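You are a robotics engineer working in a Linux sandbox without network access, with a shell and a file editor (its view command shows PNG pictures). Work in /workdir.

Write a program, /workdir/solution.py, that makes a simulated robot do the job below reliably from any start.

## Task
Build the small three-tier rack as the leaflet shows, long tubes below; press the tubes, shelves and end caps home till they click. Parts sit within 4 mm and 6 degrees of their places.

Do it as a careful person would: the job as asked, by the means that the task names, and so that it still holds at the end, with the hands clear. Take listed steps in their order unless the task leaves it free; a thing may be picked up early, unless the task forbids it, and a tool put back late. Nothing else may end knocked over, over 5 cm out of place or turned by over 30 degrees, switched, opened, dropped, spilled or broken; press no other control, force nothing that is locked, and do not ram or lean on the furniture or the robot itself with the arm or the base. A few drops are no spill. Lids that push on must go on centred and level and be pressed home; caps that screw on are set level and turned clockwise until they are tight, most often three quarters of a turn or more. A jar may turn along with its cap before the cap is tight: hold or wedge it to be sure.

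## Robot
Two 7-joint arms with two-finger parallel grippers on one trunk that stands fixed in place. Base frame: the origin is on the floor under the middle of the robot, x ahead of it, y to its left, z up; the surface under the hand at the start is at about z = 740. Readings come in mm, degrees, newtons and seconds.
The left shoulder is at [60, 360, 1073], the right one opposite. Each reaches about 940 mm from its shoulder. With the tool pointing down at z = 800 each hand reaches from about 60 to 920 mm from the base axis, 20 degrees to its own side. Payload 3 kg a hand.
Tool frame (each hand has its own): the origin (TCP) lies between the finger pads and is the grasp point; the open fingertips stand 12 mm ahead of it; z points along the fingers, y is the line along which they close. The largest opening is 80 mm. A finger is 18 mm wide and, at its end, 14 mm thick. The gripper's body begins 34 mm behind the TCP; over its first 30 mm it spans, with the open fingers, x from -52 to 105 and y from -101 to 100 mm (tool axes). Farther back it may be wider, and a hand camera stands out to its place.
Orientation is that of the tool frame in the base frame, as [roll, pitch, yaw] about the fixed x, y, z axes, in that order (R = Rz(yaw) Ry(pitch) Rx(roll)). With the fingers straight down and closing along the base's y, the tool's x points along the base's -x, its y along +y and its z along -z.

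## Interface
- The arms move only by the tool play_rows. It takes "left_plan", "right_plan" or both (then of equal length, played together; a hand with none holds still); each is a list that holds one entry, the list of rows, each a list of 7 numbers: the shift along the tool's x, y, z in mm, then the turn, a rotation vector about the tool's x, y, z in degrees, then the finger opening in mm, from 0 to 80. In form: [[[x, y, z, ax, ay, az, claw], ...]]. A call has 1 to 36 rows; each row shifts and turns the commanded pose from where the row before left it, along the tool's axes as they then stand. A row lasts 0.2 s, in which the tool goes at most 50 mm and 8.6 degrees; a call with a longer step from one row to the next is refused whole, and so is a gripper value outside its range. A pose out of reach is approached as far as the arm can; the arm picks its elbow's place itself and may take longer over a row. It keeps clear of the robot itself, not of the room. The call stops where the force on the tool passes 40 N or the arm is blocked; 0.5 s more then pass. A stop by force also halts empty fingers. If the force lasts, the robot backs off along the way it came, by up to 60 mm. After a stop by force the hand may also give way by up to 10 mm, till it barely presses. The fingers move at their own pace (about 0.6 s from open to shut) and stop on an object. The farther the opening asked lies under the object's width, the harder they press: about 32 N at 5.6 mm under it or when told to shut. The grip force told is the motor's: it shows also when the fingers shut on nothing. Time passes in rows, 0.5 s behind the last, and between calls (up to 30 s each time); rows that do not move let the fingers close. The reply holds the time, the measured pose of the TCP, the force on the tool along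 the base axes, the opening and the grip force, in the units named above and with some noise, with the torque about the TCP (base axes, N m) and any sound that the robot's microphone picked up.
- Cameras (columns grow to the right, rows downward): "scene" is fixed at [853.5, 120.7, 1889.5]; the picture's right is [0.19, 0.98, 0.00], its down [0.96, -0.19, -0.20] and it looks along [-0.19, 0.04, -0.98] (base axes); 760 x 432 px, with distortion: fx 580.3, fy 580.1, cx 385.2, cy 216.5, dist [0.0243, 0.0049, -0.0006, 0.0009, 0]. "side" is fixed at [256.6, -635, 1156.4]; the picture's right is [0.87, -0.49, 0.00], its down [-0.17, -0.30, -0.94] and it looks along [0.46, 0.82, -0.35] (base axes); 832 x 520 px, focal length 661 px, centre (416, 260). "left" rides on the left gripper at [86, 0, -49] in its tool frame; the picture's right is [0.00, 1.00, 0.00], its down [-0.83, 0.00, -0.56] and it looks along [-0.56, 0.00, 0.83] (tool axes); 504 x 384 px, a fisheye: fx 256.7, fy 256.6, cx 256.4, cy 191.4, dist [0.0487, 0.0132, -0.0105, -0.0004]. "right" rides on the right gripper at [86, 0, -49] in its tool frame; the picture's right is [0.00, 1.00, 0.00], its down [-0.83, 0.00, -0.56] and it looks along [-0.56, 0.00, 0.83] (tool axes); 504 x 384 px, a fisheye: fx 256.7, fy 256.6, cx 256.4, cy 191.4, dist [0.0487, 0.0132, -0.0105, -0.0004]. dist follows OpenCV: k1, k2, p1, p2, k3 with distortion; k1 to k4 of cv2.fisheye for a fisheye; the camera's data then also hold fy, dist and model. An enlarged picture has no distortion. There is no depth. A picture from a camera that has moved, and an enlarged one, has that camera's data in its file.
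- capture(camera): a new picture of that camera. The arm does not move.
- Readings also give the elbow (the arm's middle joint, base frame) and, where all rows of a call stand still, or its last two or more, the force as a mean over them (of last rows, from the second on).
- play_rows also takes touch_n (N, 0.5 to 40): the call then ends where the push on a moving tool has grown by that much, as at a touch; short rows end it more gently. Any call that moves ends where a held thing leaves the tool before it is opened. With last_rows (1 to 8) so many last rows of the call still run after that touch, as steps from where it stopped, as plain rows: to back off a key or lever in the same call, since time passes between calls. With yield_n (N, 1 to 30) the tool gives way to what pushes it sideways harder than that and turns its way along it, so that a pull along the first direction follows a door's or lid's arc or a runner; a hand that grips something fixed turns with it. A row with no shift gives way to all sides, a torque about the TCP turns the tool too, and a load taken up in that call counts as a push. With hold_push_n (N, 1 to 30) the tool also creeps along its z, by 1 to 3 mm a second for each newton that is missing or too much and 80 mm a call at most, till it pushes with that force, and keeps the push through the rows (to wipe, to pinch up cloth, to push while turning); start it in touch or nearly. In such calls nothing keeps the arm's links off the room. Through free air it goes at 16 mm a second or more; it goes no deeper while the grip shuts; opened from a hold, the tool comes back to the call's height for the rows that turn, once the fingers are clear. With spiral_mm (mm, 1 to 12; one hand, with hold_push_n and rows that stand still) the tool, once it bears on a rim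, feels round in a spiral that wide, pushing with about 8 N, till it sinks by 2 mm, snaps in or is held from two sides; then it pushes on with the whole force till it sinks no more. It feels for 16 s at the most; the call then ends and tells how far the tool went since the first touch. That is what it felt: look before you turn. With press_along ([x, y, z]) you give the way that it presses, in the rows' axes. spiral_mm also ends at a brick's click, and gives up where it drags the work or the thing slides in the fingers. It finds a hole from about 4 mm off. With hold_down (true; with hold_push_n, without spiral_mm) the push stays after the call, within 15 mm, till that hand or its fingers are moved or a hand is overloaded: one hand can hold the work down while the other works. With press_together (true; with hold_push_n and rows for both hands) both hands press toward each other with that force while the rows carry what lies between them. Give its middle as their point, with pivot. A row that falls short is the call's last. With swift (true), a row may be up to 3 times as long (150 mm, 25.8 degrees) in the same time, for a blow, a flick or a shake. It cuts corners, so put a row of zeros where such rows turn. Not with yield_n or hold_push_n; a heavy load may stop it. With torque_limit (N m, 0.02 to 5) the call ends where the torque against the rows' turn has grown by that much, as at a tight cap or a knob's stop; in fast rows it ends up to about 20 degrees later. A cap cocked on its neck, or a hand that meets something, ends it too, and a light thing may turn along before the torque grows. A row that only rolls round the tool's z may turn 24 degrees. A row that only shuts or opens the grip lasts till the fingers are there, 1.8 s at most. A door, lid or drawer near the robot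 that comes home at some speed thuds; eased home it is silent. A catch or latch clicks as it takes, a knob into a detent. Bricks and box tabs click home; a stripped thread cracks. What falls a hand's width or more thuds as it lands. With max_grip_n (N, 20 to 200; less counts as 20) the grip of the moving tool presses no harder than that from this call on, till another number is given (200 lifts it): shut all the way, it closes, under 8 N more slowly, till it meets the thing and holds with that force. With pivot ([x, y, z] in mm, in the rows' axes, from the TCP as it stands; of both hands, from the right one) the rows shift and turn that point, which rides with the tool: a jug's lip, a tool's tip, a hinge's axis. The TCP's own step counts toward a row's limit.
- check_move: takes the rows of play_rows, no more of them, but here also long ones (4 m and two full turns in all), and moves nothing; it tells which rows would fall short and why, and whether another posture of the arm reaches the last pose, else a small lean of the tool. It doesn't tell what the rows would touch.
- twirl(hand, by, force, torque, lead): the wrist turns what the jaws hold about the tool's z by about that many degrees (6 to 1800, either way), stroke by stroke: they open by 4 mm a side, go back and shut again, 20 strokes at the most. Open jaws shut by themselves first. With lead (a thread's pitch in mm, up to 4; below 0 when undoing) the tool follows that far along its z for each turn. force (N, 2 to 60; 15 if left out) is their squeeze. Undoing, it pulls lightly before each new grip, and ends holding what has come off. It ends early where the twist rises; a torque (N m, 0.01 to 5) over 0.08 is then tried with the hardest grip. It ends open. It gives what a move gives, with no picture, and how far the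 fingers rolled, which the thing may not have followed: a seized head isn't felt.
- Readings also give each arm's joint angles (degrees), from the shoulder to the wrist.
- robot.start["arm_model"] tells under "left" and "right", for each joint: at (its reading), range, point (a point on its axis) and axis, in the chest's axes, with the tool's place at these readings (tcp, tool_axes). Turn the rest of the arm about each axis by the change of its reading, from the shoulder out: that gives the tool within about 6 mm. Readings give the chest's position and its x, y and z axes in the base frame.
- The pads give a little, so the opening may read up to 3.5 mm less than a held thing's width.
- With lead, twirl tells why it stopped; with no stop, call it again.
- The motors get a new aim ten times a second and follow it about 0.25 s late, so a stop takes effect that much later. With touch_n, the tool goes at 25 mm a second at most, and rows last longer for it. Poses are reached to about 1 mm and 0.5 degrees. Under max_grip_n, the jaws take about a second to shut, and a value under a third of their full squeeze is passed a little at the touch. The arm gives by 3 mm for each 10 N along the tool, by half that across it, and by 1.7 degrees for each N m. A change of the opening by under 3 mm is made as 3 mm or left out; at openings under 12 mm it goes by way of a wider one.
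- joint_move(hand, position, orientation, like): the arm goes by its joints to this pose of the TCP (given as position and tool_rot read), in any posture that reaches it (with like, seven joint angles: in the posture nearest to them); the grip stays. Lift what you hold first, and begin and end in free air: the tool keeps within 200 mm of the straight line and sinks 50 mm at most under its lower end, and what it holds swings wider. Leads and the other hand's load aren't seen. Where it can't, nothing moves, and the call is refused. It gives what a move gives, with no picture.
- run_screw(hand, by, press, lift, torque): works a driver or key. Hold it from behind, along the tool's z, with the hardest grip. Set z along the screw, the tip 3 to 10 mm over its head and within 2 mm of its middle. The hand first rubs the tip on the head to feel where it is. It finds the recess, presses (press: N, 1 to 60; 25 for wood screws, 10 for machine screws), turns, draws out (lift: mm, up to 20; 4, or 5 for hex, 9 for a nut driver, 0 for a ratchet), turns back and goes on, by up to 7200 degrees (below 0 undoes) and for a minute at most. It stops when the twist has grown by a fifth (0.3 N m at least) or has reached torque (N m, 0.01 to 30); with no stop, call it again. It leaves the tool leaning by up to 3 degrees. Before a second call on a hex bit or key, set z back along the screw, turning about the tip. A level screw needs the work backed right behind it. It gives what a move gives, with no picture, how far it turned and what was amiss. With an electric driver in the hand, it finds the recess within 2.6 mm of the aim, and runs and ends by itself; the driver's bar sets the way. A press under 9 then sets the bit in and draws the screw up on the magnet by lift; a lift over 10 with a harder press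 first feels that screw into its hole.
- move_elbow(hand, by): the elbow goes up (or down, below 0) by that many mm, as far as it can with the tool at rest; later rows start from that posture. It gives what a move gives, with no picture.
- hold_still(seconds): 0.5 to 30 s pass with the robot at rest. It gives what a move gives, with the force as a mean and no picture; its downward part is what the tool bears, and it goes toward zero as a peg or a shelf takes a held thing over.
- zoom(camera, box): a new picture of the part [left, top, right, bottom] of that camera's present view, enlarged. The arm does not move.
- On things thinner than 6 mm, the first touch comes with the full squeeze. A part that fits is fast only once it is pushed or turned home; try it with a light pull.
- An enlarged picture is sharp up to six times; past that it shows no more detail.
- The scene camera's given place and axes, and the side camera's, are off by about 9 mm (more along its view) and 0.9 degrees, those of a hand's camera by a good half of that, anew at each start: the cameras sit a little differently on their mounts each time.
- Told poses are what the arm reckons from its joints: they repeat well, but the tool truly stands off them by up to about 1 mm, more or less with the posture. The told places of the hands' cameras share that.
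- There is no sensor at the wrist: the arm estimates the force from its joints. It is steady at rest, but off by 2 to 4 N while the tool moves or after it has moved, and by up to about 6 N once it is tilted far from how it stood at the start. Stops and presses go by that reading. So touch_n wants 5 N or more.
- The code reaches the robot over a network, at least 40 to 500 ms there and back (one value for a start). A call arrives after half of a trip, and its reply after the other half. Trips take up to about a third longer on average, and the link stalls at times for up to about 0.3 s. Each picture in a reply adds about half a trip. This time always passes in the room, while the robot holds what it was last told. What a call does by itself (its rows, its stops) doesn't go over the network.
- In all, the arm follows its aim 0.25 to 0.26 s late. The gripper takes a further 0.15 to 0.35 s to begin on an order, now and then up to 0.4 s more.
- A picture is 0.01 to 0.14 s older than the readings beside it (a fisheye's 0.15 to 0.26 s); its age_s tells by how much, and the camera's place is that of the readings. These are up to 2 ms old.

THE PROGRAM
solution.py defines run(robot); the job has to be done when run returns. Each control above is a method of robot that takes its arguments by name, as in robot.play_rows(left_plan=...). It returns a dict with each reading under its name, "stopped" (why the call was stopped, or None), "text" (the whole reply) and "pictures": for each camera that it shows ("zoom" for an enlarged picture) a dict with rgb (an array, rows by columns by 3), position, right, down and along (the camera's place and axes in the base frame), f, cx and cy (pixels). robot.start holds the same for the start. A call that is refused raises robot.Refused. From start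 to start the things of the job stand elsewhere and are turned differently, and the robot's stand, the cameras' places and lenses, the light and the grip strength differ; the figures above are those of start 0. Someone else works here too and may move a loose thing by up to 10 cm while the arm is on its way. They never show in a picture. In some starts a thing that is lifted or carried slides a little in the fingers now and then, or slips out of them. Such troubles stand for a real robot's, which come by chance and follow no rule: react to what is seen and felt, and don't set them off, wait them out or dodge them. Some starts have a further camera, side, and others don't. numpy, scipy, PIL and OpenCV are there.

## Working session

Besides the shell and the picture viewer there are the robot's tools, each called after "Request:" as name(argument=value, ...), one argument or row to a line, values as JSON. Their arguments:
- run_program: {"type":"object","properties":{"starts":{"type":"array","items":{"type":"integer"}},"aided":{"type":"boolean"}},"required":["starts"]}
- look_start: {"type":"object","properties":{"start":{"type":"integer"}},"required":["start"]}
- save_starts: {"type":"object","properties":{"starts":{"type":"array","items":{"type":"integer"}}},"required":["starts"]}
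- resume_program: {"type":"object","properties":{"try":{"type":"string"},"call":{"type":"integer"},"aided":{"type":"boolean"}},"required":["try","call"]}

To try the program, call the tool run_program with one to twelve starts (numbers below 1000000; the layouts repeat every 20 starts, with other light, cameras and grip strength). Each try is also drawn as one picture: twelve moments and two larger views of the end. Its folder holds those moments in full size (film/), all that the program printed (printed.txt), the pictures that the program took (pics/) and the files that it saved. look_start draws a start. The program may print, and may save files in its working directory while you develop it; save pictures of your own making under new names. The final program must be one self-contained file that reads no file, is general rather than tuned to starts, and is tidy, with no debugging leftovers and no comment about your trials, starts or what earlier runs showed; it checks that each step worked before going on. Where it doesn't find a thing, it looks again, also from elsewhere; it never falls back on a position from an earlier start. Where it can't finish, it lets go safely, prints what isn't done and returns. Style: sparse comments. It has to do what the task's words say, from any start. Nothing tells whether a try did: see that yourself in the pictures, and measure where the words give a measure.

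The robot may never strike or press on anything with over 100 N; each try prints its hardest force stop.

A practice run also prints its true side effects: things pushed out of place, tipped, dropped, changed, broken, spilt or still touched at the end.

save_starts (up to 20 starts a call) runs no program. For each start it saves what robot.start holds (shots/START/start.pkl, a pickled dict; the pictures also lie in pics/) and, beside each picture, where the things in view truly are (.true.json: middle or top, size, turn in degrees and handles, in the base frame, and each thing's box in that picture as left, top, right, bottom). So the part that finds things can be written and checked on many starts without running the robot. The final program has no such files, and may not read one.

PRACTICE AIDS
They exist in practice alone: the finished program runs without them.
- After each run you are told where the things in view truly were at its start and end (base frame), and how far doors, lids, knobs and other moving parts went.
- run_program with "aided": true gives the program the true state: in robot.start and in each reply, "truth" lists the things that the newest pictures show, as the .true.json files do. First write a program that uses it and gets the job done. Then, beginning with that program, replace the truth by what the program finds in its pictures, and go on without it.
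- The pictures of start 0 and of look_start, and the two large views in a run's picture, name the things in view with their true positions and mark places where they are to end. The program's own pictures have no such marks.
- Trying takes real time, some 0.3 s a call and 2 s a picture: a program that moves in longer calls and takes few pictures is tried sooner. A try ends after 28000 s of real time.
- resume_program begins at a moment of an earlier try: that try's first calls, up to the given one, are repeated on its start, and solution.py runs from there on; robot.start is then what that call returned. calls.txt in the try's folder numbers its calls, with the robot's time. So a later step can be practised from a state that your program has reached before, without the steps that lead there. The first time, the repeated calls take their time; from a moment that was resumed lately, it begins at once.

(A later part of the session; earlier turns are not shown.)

View /tmp/ends.png

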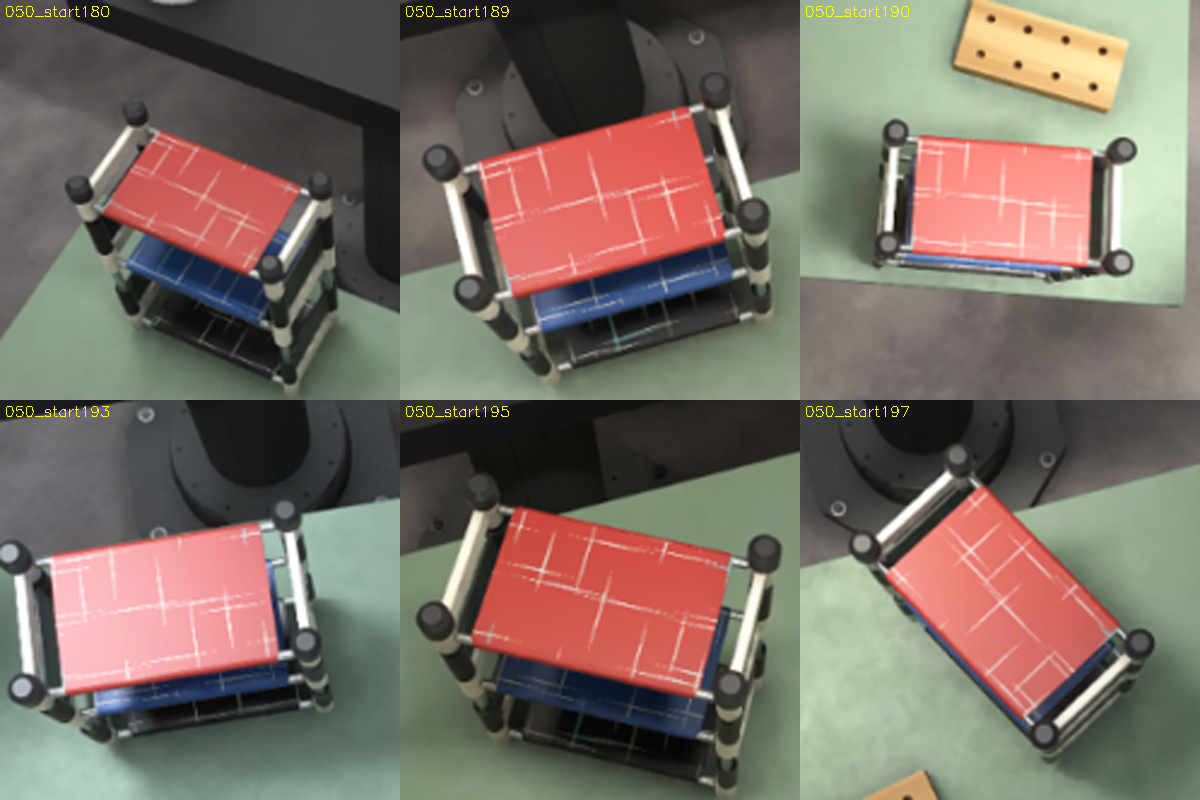

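View /workdir/runs/050_start180/film.png

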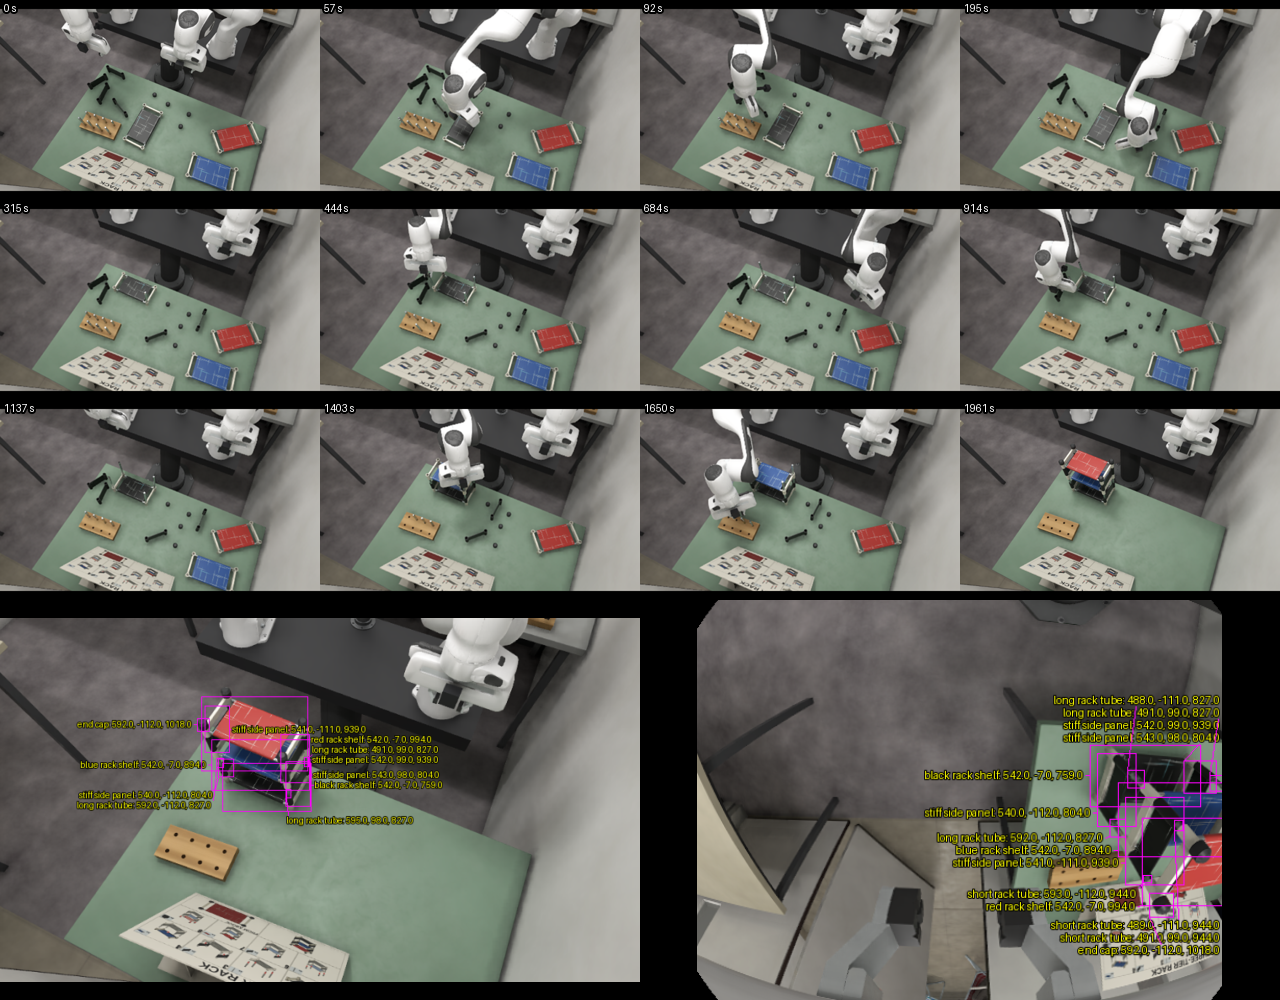

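```bash
cd /workdir && cat src/f_job.py
```

```text
# ---------------------------------------------------------------- the job

LOOKOUTS = [(480, 370, -12), (660, 370, 0), (640, 90, 0), (470, 90, -12)]
LOOKOUT_HEIGHT, LOOKOUT_SHIFTS = 1100, (0, 45, -35)
STEPS = [LONG] * 4 + [PANEL] * 2 + [BLUE] + [SHORT] * 4 + [PANEL] * 2 + [RED] + [CAP] * 4
NUDGES = [(0, 0), (0, 0), (1, 0), (-1, 0), (0, 1), (0, -1), (2, 0), (-2, 0)]


def around(T, low, high):
    return apply(T, Box(low, high).corners())


class Job:
    def __init__(self, robot):
        self.arms = [Arm(robot, "left"), Arm(robot, "right")]
        self.planner = Planner(self.arms)
        self.world = self.site = self.to_press = self.dropped = None
        self.todo = list(STEPS)
        self.just_surveyed, self.shifts = False, 0

    # ------------------------------------------------------------ getting about

    def park(self, arm):
        if not arm.parked:
            arm.follow((self.world.route(arm, arm.home) if self.world else []) + [arm.home])
            arm.straighten()
            arm.parked = True

    def travel(self, arm, goal, rest=2):
        for other in self.arms:
            if other is not arm:
                self.park(other)
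        step = 21 if arm.load else 40
        arm.follow(self.world.route(arm, goal) if self.world else [goal], step)
        arm.straighten()
        arm.follow([goal], step, rest=rest)

    # ------------------------------------------------------------ looking

    def wide_views(self, shift):
        views = []
        for arm in sorted(self.arms, key=lambda arm: arm.parked):
            for x, y, tilt in LOOKOUTS:
                self.travel(arm, down((x + shift, (y - shift) * arm.sign, LOOKOUT_HEIGHT), 0, tilt))
                views.append(arm.look())
        return views

    def missing(self):
        """How many parts of each kind are needed but not known to stand anywhere."""
        needed = Counter(self.todo + [BLOCK] + [BLACK] * (not self.world.rack))
        return needed - Counter(part.kind for part in self.world.parts)

    def take_stock(self, views):
        """Finds the table and the large parts anew. Returns leads to the small parts, likeliest first."""
        keep_views(self, views)  # dev
        rack = self.world and self.world.rack
        blockers, standing, parts = [], [], []
        if rack:
            self.find_rack(nearest(views, rack.deck.T, 1)[0], wide=True)
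            blockers, standing = rack.block(rack.surface[:, 2].max()), [rack.deck]
        survey = Survey(views, blockers)
        for kind in [kind for kind in (RED, BLUE) if kind in self.todo] + [BLOCK] + [BLACK] * (not rack):
            T = survey.find_large(kind, footprint(standing + parts, 40))
            parts += [Part(kind, T)] if T is not None else self.world.of(BLOCK) if rack and kind is BLOCK else []
        room = self.world.room if rack else Room(survey.table_top(parts), (-540, 540))
        self.world, self.just_surveyed = World(room, parts, rack), True
        self.last_survey = map_picture(survey, room)  # dev
        allowed = (room.edge_distance > 6) & (room.far_distance > 15) & ~footprint(standing + parts, 8)
        tubes = [tube for block in self.world.of(BLOCK) for tube in survey.find_tubes(block) if tube.kind in self.todo]
        lying = survey.find_lying(self.todo[0], allowed, models(parts)) if rack and self.todo[0] in TUBES else []
        return survey.find_small(self.missing(), allowed, models(parts + tubes)) + lying + tubes

    def first_stock(self, views):
        for lead in self.take_stock(views):
            if lead.kind in self.missing() and not lead.lean:
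                self.world = self.world.with_part(lead)
        show_world(self, self.last_survey)  # dev

    def fallen(self, views):
        """Leads to missing parts on top of other things, then to the outline of a dropped one near where it fell."""
        rack = self.world.rack
        survey = Survey(views, rack.block(rack.deck.T[2, 3]) if rack else ())
        things, free = self.world.large, ~footprint(rack.fitted if rack else [], 12)
        tops = [(footprint([thing], 0) & free, thing.T[2, 3] - TABLE + (BLOCK.height if thing.kind is BLOCK else CLOTH_HEIGHT))
                for thing in things]
        for thing, (area, floor) in zip(things, tops):
            if thing.kind is not BLACK and (PANEL in self.missing() or CAP in self.missing()):
                yield from survey.find_small(self.missing(), area, floor=floor)[:2]
        if self.dropped and self.dropped.kind in SMALL and self.dropped.kind in self.missing():
            table = self.world.room.top & free & ~footprint(things, 0)
            yield from survey.find_near(self.dropped, [*tops, (table, 0)])
            if self.dropped.kind in TUBES and self.dropped.kind in self.missing():
                yield from survey.find_lying_near(self.dropped, Terrain(things))

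    def survey(self):
        """Looks over the table anew. Small parts that aren't where they were get a close look; unclear ones come last."""
        views, tried, unclear = [], [], []
        for shift in LOOKOUT_SHIFTS:
            views += self.wide_views(shift)
            known = [part for part in self.world.parts if part.kind in SMALL]
            leads = self.take_stock(views)
            for part in known:
                if any(part.near(lead, 6) for lead in leads):
                    self.world = self.world.with_part(part)
            for lead in chain(leads, known, self.fallen(views)):
                if self.wants(lead, [part for part in tried if part.lean == lead.lean]):
                    part, quality = self.inspect(lead)
                    if quality > 0.52 and self.wants(part):
                        self.world = self.world.with_part(part)
                    else:
                        tried.append(lead)
                        unclear.append((part, quality))
            show_world(self, self.last_survey)  # dev
            if not self.missing():
                return
            print("Not found yet:", ", ".join(kind.name for kind in self.missing()))
        for part, quality in sorted(unclear, key=lambda found: -found[1]):
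            if quality and self.wants(part):
                self.world = self.world.with_part(part)

    def wants(self, part, ruled_out=()):
        """Whether the part is of a missing kind and not one that is known already."""
        return part.kind in self.missing() and not any(part.near(other, 15) for other in [*self.world.parts, *ruled_out])

    def viewpoints(self, arm, centre, distance, lowest, wishes):
        """Tool poses that look at the centre, as near to each wish (turn, tilt, slant) as can be, and their cost."""
        options, poses = list(product(range(-80, 81, 10), (-15, 0, 10, 20, 30), (24, 34))), []
        for turn, tilt, slant in options:
            R = down((0, 0, 0), arm.heading(centre) + turn, tilt)[:3, :3]
            ray = R @ [-np.sin(np.radians(slant)), 0, np.cos(np.radians(slant))]
            poses.append(frame(centre - distance * ray - R @ arm.mount[:3, 3], R))
        poses, rack = np.array(poses), self.world.rack
        costs = np.where(poses[:, 2, 3] < lowest, np.inf, self.world.costs(arm, poses, arm.opening, margin=30))
        if rack:
            costs += 30 * hidden(rack.block(rack.deck.T[2, 3]), (poses @ arm.mount)[:, :3, 3], centre, 12)
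        costs = costs + norm((np.array(options) - np.array(wishes)[:, None]) / (5, 3, 6), axis=2)
        return poses[costs.argmin(1)], costs.min(1).sum()

    def close_views(self, T, low, high, tilt=0):
        """Enlarged pictures of a box from two sides, by the hand that gets there best."""
        centre, sides, views = apply(T, np.add(low, high) / 2), ((-45, tilt, 24), (45, tilt, 24)), []
        options = [(*self.viewpoints(arm, centre, distance, centre[2] + 70, sides), arm)
                   for distance in (190, 260, 340) for arm in self.arms]
        poses, cost, arm = min(options, key=lambda option: option[1] + option[0][:, 2, 3].mean() / 30)
        log('close', arm.side, cost)
        for pose in poses if np.isfinite(cost) else ():
            self.travel(arm, pose)
            views.append(arm.look(around(T, low, high)))
        return views

    def inspect(self, lead):
        """Looks at a small part closely. Returns it as it stands or lies, and how well it is seen (0: it isn't there)."""
        kind, blockers = lead.kind, self.world.beside(lead)
        views = self.close_views(lead.T, kind.box.lo - 20, kind.box.hi + 20)
        if not views:
            return lead, 0
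        ways = [(0, 0), (180, 0), *product((90, 134), range(0, 360, 20))] if kind is CAP else [(lead.lean, 0)]
        guesses = [Part(kind, lead.stand @ flat(0, 0, 0, turn) @ resting(kind, lean)) for lean, turn in ways]
        fits = sorted((locate_part(views, guess, 12, 10, blockers=blockers) for guess in guesses), key=lambda f: -f[1])
        found = [(Part(kind, T), agreement(views, Part(kind, T), blockers)) for T, _ in fits[:6]]
        if lead.rolls:
            found = [Terrain(self.world.large).locate(views, lead)] + found * int(lead.middle[2] < TABLE + 6)
        part, quality = likeliest(found)
        for view in views: show(view, 'inspect', quality, (kind.model, part.T))  # dev
        log('INSPECT', kind.name, quality, part.xy, part.lean, yaw_of(part.T), versus(kind, part.T))
        inside_a_thing = hidden(blockers, part.middle[None], part.middle + UP, 1).any()
        least = 0.33 if kind in TUBES or kind is PANEL and not part.lean else 0.48
        return part, quality if quality > least and not inside_a_thing else 0

    def calibrate(self, arm, target, fittings=()):
        """Measures how the hand's camera is mounted by looking at one thing from several sides."""
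        model = target.kind.model + placed(models(fittings), inv(target.T))
        height = max(part.kind.height for part in [target, *fittings])
        T, sightings, arm.error[:] = target.T, [], 0
        wishes = (0, 0, 24), (-80, 0, 24), (0, 30, 24), (80, 0, 24)
        for pose in self.viewpoints(arm, apply(T, UP * height / 2), 225 + height / 3, TABLE + height + 45, wishes)[0]:
            self.travel(arm, pose)
            x, y = np.array(target.kind.size[:2]) / 2 + 12
            view = arm.look(around(T, (-x, -y, 0), (x, y, height)))
            depths = steps(6 if sightings else 24, 6)[:, None] * unit(view.eye - T[:3, 3])
            guesses = [T] + [slide(view, model, frame(depth) @ T, 25, 2.5, (-2, 0, 2))[0] for depth in depths]
            seen, quality = likeliest(fit([view], model, guess, [9] * 3 + [1] * 3, (8, 6, 4, 3, 2)) for guess in guesses)
            show(view, 'cal', quality, (model, seen))  # dev
            if quality > 0.55:
                points, tangents = view.outline(model, seen)
                sightings.append((view, points, *view.edges_near(seen, points, tangents, 2)))
                arm.error[:], T = solve_mounting(sightings, model, T, arm.error)
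            log('mount', arm.side, arm.error, T[:3, 3], yaw_of(T), quality)
        if len(sightings) < 3:
            raise Trouble(f"the {target.kind.name} isn't where it was")

    def get_bearings(self):
        """The first look round, with each hand's camera calibrated on a thing that it shows."""
        for shift in LOOKOUT_SHIFTS * 2:
            try:
                views = self.wide_views(shift)
                self.first_stock(views)
                for arm, kind in zip(self.arms, (BLACK, BLOCK)):
                    if not self.world.of(kind):
                        raise Trouble(f"the {kind.name} isn't in sight")
                    self.calibrate(arm, self.world.of(kind)[0], self.world.of(*TUBES) if kind is BLOCK else ())
                self.first_stock(views)
                checkpoint(self, views)  # dev
                return
            except Trouble as trouble:
                print("Trouble:", trouble)
        raise Trouble("too many troubles")

    def find_rack(self, view, blockers=(), wide=False):
        rack = self.world.rack
        T, quality = locate([view], rack.model, rack.deck.T, 6, 2, 4, blockers=[*blockers, *rack.clutter])
        if wide:
            guess = slide(view, rack.model, rack.deck.T, 110, 5, range(-48, 49, 4), blockers=blockers)[0]
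            clutter = placed(rack.clutter, guess @ inv(rack.deck.T))
            T, quality = likeliest([(T, quality), locate([view], rack.model, guess, 6, 3, blockers=[*blockers, *clutter])])
        show(view, 'rack', quality, (rack.model, T))  # dev
        log('rack', quality, T[:3, 3], yaw_of(T), T[:3, 3] - rack.deck.T[:3, 3])
        if quality < 0.35:
            raise Trouble("the rack isn't where it was")
        rack.deck.T = flat(*T[:2, 3], rack.deck.T[2, 3], yaw_of(T))

    def find_part(self, arm, part):
        """Measures the part from close by. Unless all was just surveyed, a poor match means that it was moved."""
        kind = part.kind
        view = arm.look(around(part.T, kind.box.lo - (8, 8, 0), kind.box.hi + (8, 8, 0)))
        T, quality = locate_part([view], part, 7, 3.5, blockers=self.world.beside(part))
        show(view, 'pick', quality, (kind.model, T))  # dev
        log('seen', kind.name, quality, T[:3, 3], yaw_of(T), T[:3, 3] - part.T[:3, 3], versus(kind, T))
        if quality < (0.3 if self.just_surveyed else 0.6 if kind in SHELVES else 0.42):
            self.world = self.world.without(part)
            raise Trouble(f"the {kind.name} isn't where it was")
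        part.T = T

    def measure_load(self, arm, view):
        kind = arm.load.kind
        T, quality = find_held(view, kind, arm.taken, arm.knocked)
        log('held', kind.name, quality, untwist(T @ inv(arm.taken)))
        show(view, 'held', quality, (kind.model, view.tool @ T))  # dev
        if quality < 0.2:
            raise Trouble(f"the {kind.name} sits badly in the fingers")
        arm.load.T = T
        log('   true', versus(kind, view.tool @ T, view.tool))

    # ------------------------------------------------------------ handling

    def pick(self, move):
        arm, part, grip, name = move.arm, move.part, move.grip, move.part.kind.name
        log('PICK', name, arm.side, part.xy, move.cost, yaw_of(move.grasp), 180 - lean_of(move.grasp), 'SLEEVE' * (grip is BY_SLEEVE), 'ASIDE' * (move.seat is None))
        offset = inv(part.T) @ move.grasp
        arm.opening, arm.grip, arm.knocked, arm.clicked = grip.opening, grip, False, False
        self.travel(arm, raised(move.grasp, grip.hover))
        if not part.rolls:
            self.find_part(arm, part)
        self.just_surveyed = False
        for aside in (0, 1.5, -1.5):
            grasp = part.T @ offset @ flat(0, aside, 0)
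            above = raised(grasp, part.surface[:, 2].max() - grasp[2, 3] + 20)
            arm.follow([above], 15)
            if arm.lower(above, grasp, 5) < 3:
                break
            log('met something', aside, arm.pose[2, 3] - grasp[2, 3])
        else:
            arm.snags.append(grasp)
            raise Trouble(f"the fingers met something over the {name}")
        arm.set_opening(0)
        log('gripped', arm.read('grip_width'), arm.pose[2, 3] - grasp[2, 3])
        if not arm.holds():
            arm.set_opening(grip.opening)
            self.world = self.world.without(part)
            raise Trouble(f"the fingers missed the {name}")
        arm.taken = inv(arm.pose) @ part.T
        arm.taken[1, 3] -= apply(arm.taken, offset[:3, 3])[1]
        arm.load, self.world = Part(part.kind, arm.taken), self.world.without(part)
        arm.lift(32, 12)

    def set_down(self, arm, goal):
        """Stands the load on the table. A part that had toppled is looked at afterwards."""
        load, kind, righting = arm.load, arm.load.kind, arm.grip in TOPPLED.values()
        goal = self.world.best_goal(arm, load, goal, arm.grip)[1]
        self.travel(arm, raised(goal, 35) @ inv(load.T))
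        if kind in GRIPS and not righting:
            self.measure_load(arm, arm.look(apply(arm.pose, load.surface)))
        tool = goal @ inv(load.T)
        arm.follow([raised(tool, 30)], 10)
        if arm.lower(raised(tool, 30), raised(tool, -1), 4, 6) > 5:
            raise Trouble(f"something is under the {kind.name}")
        arm.release()
        part = arm.let_go.at_rest(TABLE if righting else goal[2, 3])
        if not righting:
            self.world = self.world.with_part(part)
        arm.lift(part.surface[:, 2].max() - arm.pose[2, 3] + 35, 15)
        if righting:
            part, quality = self.inspect(part)
            if not quality:
                raise Trouble(f"the {kind.name} isn't where it was set down")
            self.world = self.world.with_part(part)

    def hand_over(self, move):
        """Passes a part that was taken toppled to the other hand. Returns what is left of the move."""
        giver, taker, kind = move.arm, move.taker, move.part.kind
        giving, taking, pose = meeting(giver, giver.load)
        back = flat(0, 0, -60)
        self.travel(giver, down(MEETING_PLACE, yaw_of(giving)), rest=0)
        taker.grip, taker.opening, taker.knocked, taker.clicked = GRIPS[kind], GRIPS[kind].opening + 6, True, False
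        try:
            giver.follow([giving], 20)
            taker.follow([taking @ back])
            if not taker.follow([taking], 5, touch_n=8):
                taker.set_opening(0)
            log('handover', taker.read('grip_width'), taker.read('force'), untwist(inv(taking) @ taker.pose), untwist(inv(giving) @ giver.pose), str(giver.read('joint angles')), str(taker.read('joint angles')))
            if taker.holds():
                taker.taken = inv(taker.pose) @ pose
                taker.load = Part(kind, taker.taken)
                giver.release()
        finally:
            holder, other = (taker, giver) if taker.load else (giver, taker)
            other.set_opening(other.grip.opening)
            other.follow([other.pose @ back, down(other.home[:3, 3], yaw_of(other.pose))], 25)
            holder.follow([down(MEETING_PLACE, yaw_of(holder.pose))])
        return replace(move, arm=taker) if holder is taker else replace(move, goal=move.part.T, seat=None)

    def back_off(self):
        """Lowers a load that is still held till it rests on something, lets go, and lifts the hands."""
        for arm in self.arms:
            if arm.load:
                arm.lower(arm.pose, raised(arm.pose, TABLE - apply(arm.pose, arm.load.surface)[:, 2].min()))
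                arm.release()
            if not arm.parked:
                arm.set_opening(arm.opening or arm.read("grip_width") + 6)
                arm.lift(40, 12)

    # ------------------------------------------------------------ fitting

    def align(self, arm, seat, gap):
        """Hovers over the seat, measures load and rack in one picture, and returns the tool pose that seats the load."""
        rack, load, kind = self.world.rack, arm.load, arm.load.kind
        self.travel(arm, raised(rack.deck.T @ seat, gap) @ inv(load.T))
        x, y = np.array(kind.size[:2]) / 2 + 25
        most_lean = 0.8 if kind in SHELVES else 3 if kind is CAP else 1.2
        most_turn = 0.3 if kind in SHELVES else 0.7 if kind is PANEL else np.inf
        for attempt in range(4):
            if attempt:
                arm.follow([raised(rack.deck.T @ seat, gap) @ inv(load.T)], 10, rest=2)
            view = arm.look(around(rack.deck.T @ seat, (-x, -y, 10 - seat[2, 3]), (x, y, gap + kind.height)))
            self.measure_load(arm, view)
            held = arm.pose @ load.T
            self.find_rack(view, placed(kind.model, held))
            off = untwist(inv(rack.deck.T @ seat) @ held)
            log('align', off)
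            if norm(off[:2]) < 5 and norm(off[3:5]) < most_lean and abs(off[5]) < most_turn:
                break
        return frame((rack.deck.T @ seat - held)[:3, 3]) @ arm.pose

    def insert(self, arm, seat):
        """Brings the load onto its seat and lets go; a tube or cap only once it has clicked."""
        rack, kind = self.world.rack, arm.load.kind
        goal = rack.goal(kind, seat)
        seat = seat @ inv(goal) @ self.world.best_goal(arm, arm.load, goal, arm.grip)[1]
        entry, stop = rack.entry(kind), max(rack.shortfall(kind), 1.5)
        gap = entry + (0.3 * kind.height if kind in TUBES else 25 if kind is CAP else 9)
        for nudge in NUDGES:
            tool = self.align(arm, seat, gap)
            tool[:2, 3] += tool[:2, :2] @ nudge * (1.1 if kind is CAP else 2)
            short = arm.lower(raised(tool, gap), raised(tool, stop), 3)
            log('short', short, arm.read('force'), arm.read('wrist_torque'))
            entered = short < (2.5 if kind is CAP else 9 if kind in TUBES else 6)
            if arm.clicked and kind in ROUND or entered and self.settle(arm, seat):
                break
            arm.knocked = True
            arm.follow([raised(tool, gap)], 8)
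        else:
            raise Trouble(f"the {kind.name} won't go onto its seat")
        if kind is not PANEL:
            self.count_in(kind, seat, arm.clicked)
        arm.release()
        arm.follow([raised(tool, entry * (kind is PANEL) + 50)], 15, rest=2 * (kind is PANEL))
        if kind is PANEL and not self.find_on_seat(arm, kind, seat):
            raise Trouble("the side panel isn't on its tubes")

    def settle(self, arm, seat):
        """Pushes a tube or cap till it clicks, or sees that a shelf lies on all four tubes."""
        kind = arm.load.kind
        if kind not in ROUND:
            return kind is PANEL or self.lies_level(arm, seat)
        for force in (13, 22) if kind is CAP else (19, 27):
            touched = arm.follow([raised(arm.pose, -13 if kind is CAP else -18)], 1.5, touch_n=force)
            log('press', arm.clicked, touched, arm.read('force'))
            if arm.clicked or not touched:
                break
        return arm.clicked

    def count_in(self, kind, seat, home):
        self.world = self.world.with_rack(self.world.rack.plus(kind, seat))
        self.todo.pop(0)
        if not home:
            self.to_press = Part(kind, HERE if kind in SHELVES else seat)
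        log('DONE', kind.name, len(self.todo))

    def lies_level(self, arm, seat):
        self.measure_load(arm, arm.look(apply(arm.pose, arm.load.surface)))
        held = arm.pose @ arm.load.T
        log('level', lean_of(held), held[2, 3] - (self.world.rack.deck.T @ seat)[2, 3])
        return lean_of(held) < 2 and held[2, 3] - (self.world.rack.deck.T @ seat)[2, 3] < 5.5

    def find_on_seat(self, arm, kind, seat):
        """Looks for a part that is no longer held on its seat, or on top of what leads to it."""
        rack, entry = self.world.rack, self.world.rack.entry(kind)
        T, low, high = rack.deck.T @ seat, kind.box.lo - 12, kind.box.hi + (12, 12, entry)
        outline = dict(blockers=placed(rack.model, rack.deck.T), silhouette=kind.dark)

        def best_fit(views):
            guesses = [raised(T, dz) for dz in (*range(0, int(rack.shortfall(kind)) + 8, 4), entry)]
            guesses += slide(views[0], kind.model, raised(T, entry), 8, 1, **outline)
            return likeliest(fit(views, kind.model, guess, (1.5, 1.5, 2, 0.1, 0.1, 0.3), (4, 3, 2, 2), **outline)
                             for guess in guesses)

        views = [arm.look(around(T, low, high))]
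        seen, quality = best_fit(views)
        if quality < 0.55:
            log('down1', quality, seen[2, 3] - T[2, 3])
            views = self.close_views(T, low, high, tilt=20) or views
            seen = best_fit(views)[0]
            quality = agreement(views, Part(kind, seen), outline["blockers"])
        height = seen[2, 3] - T[2, 3]
        for view in views: show(view, 'down', quality, (kind.model, seen))  # dev
        log('down', quality, height, versus(kind, seen))
        if quality < 0.4:
            return False
        if height < 0.75 * entry:
            self.count_in(kind, seat, height < 4 if kind is PANEL else arm.clicked)
        else:
            self.world = self.world.with_part(Part(kind, level(seen)))
        return True

    def fell_onto_seat(self, arm, kind, seat):
        rack = self.world.rack
        way = raised(rack.deck.T @ seat, rack.entry(kind) + 60)[:3, 3] - (arm.pose @ arm.taken)[:3, 3]
        if norm(way[:2]) > 60:
            return False
        arm.set_opening(arm.grip.opening)
        arm.follow([raised(arm.pose, max(way[2], 0)), frame(way) @ arm.pose], 15, rest=2)
        return self.find_on_seat(arm, kind, seat)

    def press(self, part):
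        """Presses a part that rests on its seat home with shut fingertips."""
        kind = part.kind
        top = apply(self.world.rack.deck.T @ part.T, UP * (CLOTH_HEIGHT if kind in SHELVES else kind.height))
        poses = np.array([down(top + 12 * UP, yaw) for yaw in range(0, 360, 10)])
        options = [(self.world.costs(arm, poses, 0, 45) + arm.parked, arm) for arm in self.arms]
        costs, arm = min(options, key=lambda option: option[0].min())
        tool = poses[costs.argmin()]
        arm.opening, arm.clicked = 0, False
        self.travel(arm, raised(tool, 45), rest=0)
        for force in (28, 35):
            arm.follow([raised(tool, 14)], 15)
            arm.lower(raised(tool, 14), raised(tool, -20), 2, force)
            log('pressed', arm.clicked, arm.pose[2, 3] - tool[2, 3], arm.read('force'))
            if arm.clicked:
                break
        else:
            print(f"The {kind.name} was pressed, but no click was heard.")
        self.to_press = None
        arm.follow([raised(tool, 45)], 15)

    # ------------------------------------------------------------ the whole

    def deliver(self, move, origin):
        """Places what the hand has taken, or else puts it back."""
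        arm, kind = move.arm, move.part.kind
        for attempt in range(3):
            try:
                if attempt:
                    arm.lift(min(70, 1150 - arm.pose[2, 3]), 15)
                if attempt and move.seat is not None:
                    arm.follow([arm.pose], rest=2)
                    self.find_rack(arm.look(), placed(arm.load.kind.model, arm.pose @ arm.load.T), wide=True)
                return self.set_down(arm, move.goal) if move.seat is None else self.insert(arm, move.seat)
            except Trouble as trouble:
                if isinstance(trouble, Slipped) and move.seat is not None and self.fell_onto_seat(arm, kind, move.seat):
                    return None
                if not arm.load:
                    self.dropped = arm.let_go.at_rest(TABLE)
                    raise
                print("Trouble:", trouble)
                log('TROUBLE', str(trouble))
        self.set_down(arm, origin)
        raise Trouble(f"the {kind.name} had to be put back")

    def shift_rack(self):
        """Carries the whole rack away from a part that fell too near it to be seen or taken."""
        world = self.world
        hiding = self.dropped and self.dropped.kind in self.missing()
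        move = self.planner.shift_rack(world.with_part(self.dropped) if hiding else world, self.todo)
        if not move:
            raise Trouble("the rack can't be moved")
        self.shifts += 1
        self.world, move.arm.let_go = World(world.room, world.parts + [move.part]), move.part
        try:
            self.pick(move)
            self.set_down(move.arm, move.goal)
        finally:
            self.back_off()
            self.world = world.with_rack(world.rack.moved_to(move.arm.let_go.T))
        self.survey()

    def step(self):
        if self.to_press:
            return self.press(self.to_press)
        if not self.world.rack and not self.world.of(BLACK):
            raise Trouble("no black shelf in sight")
        if not self.world.rack and (self.site is None or self.just_surveyed):
            self.site = self.planner.choose_site(self.world, self.todo)
        move = self.planner.next_move(self.world, self.site, self.todo)
        if move:
            self.pick(move)
            if move.taker:
                move = self.hand_over(move)
            return self.deliver(move, move.goal if move.part.lean else move.part.T)
        if self.world.rack and self.just_surveyed and self.shifts < 2:
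            return self.shift_rack()
        raise Trouble(f"no {(self.todo[0] if self.world.rack else BLACK).name} that can be placed")

    def build(self):
        self.get_bearings()
        troubles, in_doubt = 0, bool(self.missing())
        for _ in range(80):
            try:
                if in_doubt:
                    self.back_off()
                    self.survey()
                self.step()
                troubles, in_doubt = 0, False
            except Trouble as trouble:
                troubles, in_doubt = troubles + 1, True
                print("Trouble:", trouble)
                log('TROUBLE', str(trouble))
            if not self.todo and not self.to_press:
                return
            if troubles > 4:
                break
        raise Trouble("too many troubles")

    def withdraw(self):
        for arm in self.arms:
            for _ in range(3):
                try:
                    if arm.load:
                        self.back_off()
                    self.park(arm)
                except Trouble as trouble:
                    print("Trouble:", trouble)


def run(robot):
    job = Job(robot)
    try:
        job.build()
        print("The rack is built.")
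    except (Trouble, robot.Refused) as trouble:
        print(f"Stopped: {trouble}. Not fitted:", ", ".join(kind.name for kind in job.todo))
    job.withdraw()
```

```bash
cd /workdir && ls runs/050_start180/pics | grep png | head -130 | tr '\n' ' '; echo; sed -n 1,5p runs/050_start180/calls.txt | cut -c1-200; grep -n zoom runs/050_start180/calls.txt | cut -c1-120 | head -70
```

```text
000_left.png 000_right.png 000_scene.png 000_side.png 005_left.png 008_left.png 012_left.png 016_left.png 021_right.png 025_right.png 028_right.png 032_right.png 038_zoom.png 042_zoom.png 046_zoom.png 051_zoom.png 057_zoom.png 062_zoom.png 066_zoom.png 071_zoom.png 076_zoom.png 086_zoom.png 094_zoom.png 102_zoom.png 113_zoom.png 123_zoom.png 134_zoom.png 142_zoom.png 151_zoom.png 159_zoom.png 168_zoom.png 176_zoom.png 178_zoom.png 187_zoom.png 192_right.png 195_right.png 198_right.png 202_right.png 206_left.png 209_left.png 212_left.png 216_left.png 221_zoom.png 225_zoom.png 228_zoom.png 236_zoom.png 243_zoom.png 250_right.png 253_right.png 256_right.png 259_right.png 263_left.png 266_left.png 270_left.png 273_left.png 278_zoom.png 282_zoom.png 285_zoom.png 292_zoom.png 300_zoom.png 307_zoom.png 311_right.png 314_zoom.png 317_right.png 320_zoom.png 323_zoom.png 331_right.png 334_right.png 337_right.png 340_right.png 345_left.png 348_left.png 352_left.png 355_left.png 361_zoom.png 364_zoom.png 369_zoom.png 372_zoom.png 375_zoom.png 378_zoom.png 382_zoom.png 385_zoom.png 389_zoom.png 392_zoom.png 396_left.png 399_left.png 402_left.png 405_left.png 409_right.png 413_right.png 417_right.png 420_right.png 423_zoom.png 426_zoom.png 430_right.png 433_right.png 436_right.png 439_right.png 443_left.png 446_left.png 449_left.png 452_left.png 457_zoom.png 464_zoom.png 467_right.png 470_zoom.png 473_right.png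 476_zoom.png 480_zoom.png 487_right.png 490_right.png 493_right.png 496_right.png 500_left.png 504_left.png 507_left.png 510_left.png 515_zoom.png 518_zoom.png 521_zoom.png 524_zoom.png 529_zoom.png 532_zoom.png 535_left.png 539_left.png 542_left.png 545_left.png 549_right.png 552_right.png 556_right.png 
1 2.3 s play_rows
2 3.9 s play_rows
3 5.3 s play_rows
4 5.6 s capture
5 7.6 s play_rows
30:30 57.5 s zoom
33:33 63.2 s zoom
36:36 69.2 s zoom
40:40 77.3 s zoom
44:44 86.8 s zoom
48:48 94.0 s zoom
51:51 100.8 s zoom
55:55 107.9 s zoom
59:59 149.3 s zoom
67:67 167.1 s zoom
74:74 180.3 s zoom
81:81 193.0 s zoom
90:90 213.1 s zoom
99:99 230.2 s zoom
108:108 252.9 s zoom
115:115 266.5 s zoom
123:123 284.8 s zoom
130:130 299.6 s zoom
138:138 322.1 s zoom
145:145 337.1 s zoom
147:147 339.2 s zoom
155:155 360.0 s zoom
186:186 421.4 s zoom
190:190 427.6 s zoom
193:193 432.2 s zoom
200:200 445.6 s zoom
207:207 460.6 s zoom
239:239 523.2 s zoom
243:243 529.7 s zoom
246:246 534.3 s zoom
253:253 549.3 s zoom
260:260 565.3 s zoom
267:267 580.1 s zoom
273:273 589.7 s zoom
279:279 599.2 s zoom
282:282 607.2 s zoom
318:318 673.0 s zoom
321:321 677.9 s zoom
325:325 685.6 s zoom
328:328 690.6 s zoom
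331:331 696.0 s zoom
334:334 700.8 s zoom
338:338 709.9 s zoom
341:341 714.0 s zoom
344:344 721.3 s zoom
347:347 725.8 s zoom
377:377 786.3 s zoom
380:380 791.2 s zoom
409:409 873.2 s zoom
416:416 887.3 s zoom
422:422 896.9 s zoom
428:428 906.5 s zoom
431:431 914.3 s zoom
465:465 977.9 s zoom
468:468 982.8 s zoom
471:471 988.3 s zoom
474:474 993.1 s zoom
479:479 1002.6 s zoom
482:482 1007.8 s zoom
512:512 1080.0 s zoom
515:515 1085.0 s zoom
546:546 1162.9 s zoom
549:549 1166.8 s zoom
552:552 1176.3 s zoom
555:555 1181.1 s zoom
559:559 1196.2 s zoom
566:566 1208.8 s zoom
568:568 1211.5 s zoom
573:573 1219.2 s zoom
578:578 1226.8 s zoom
```

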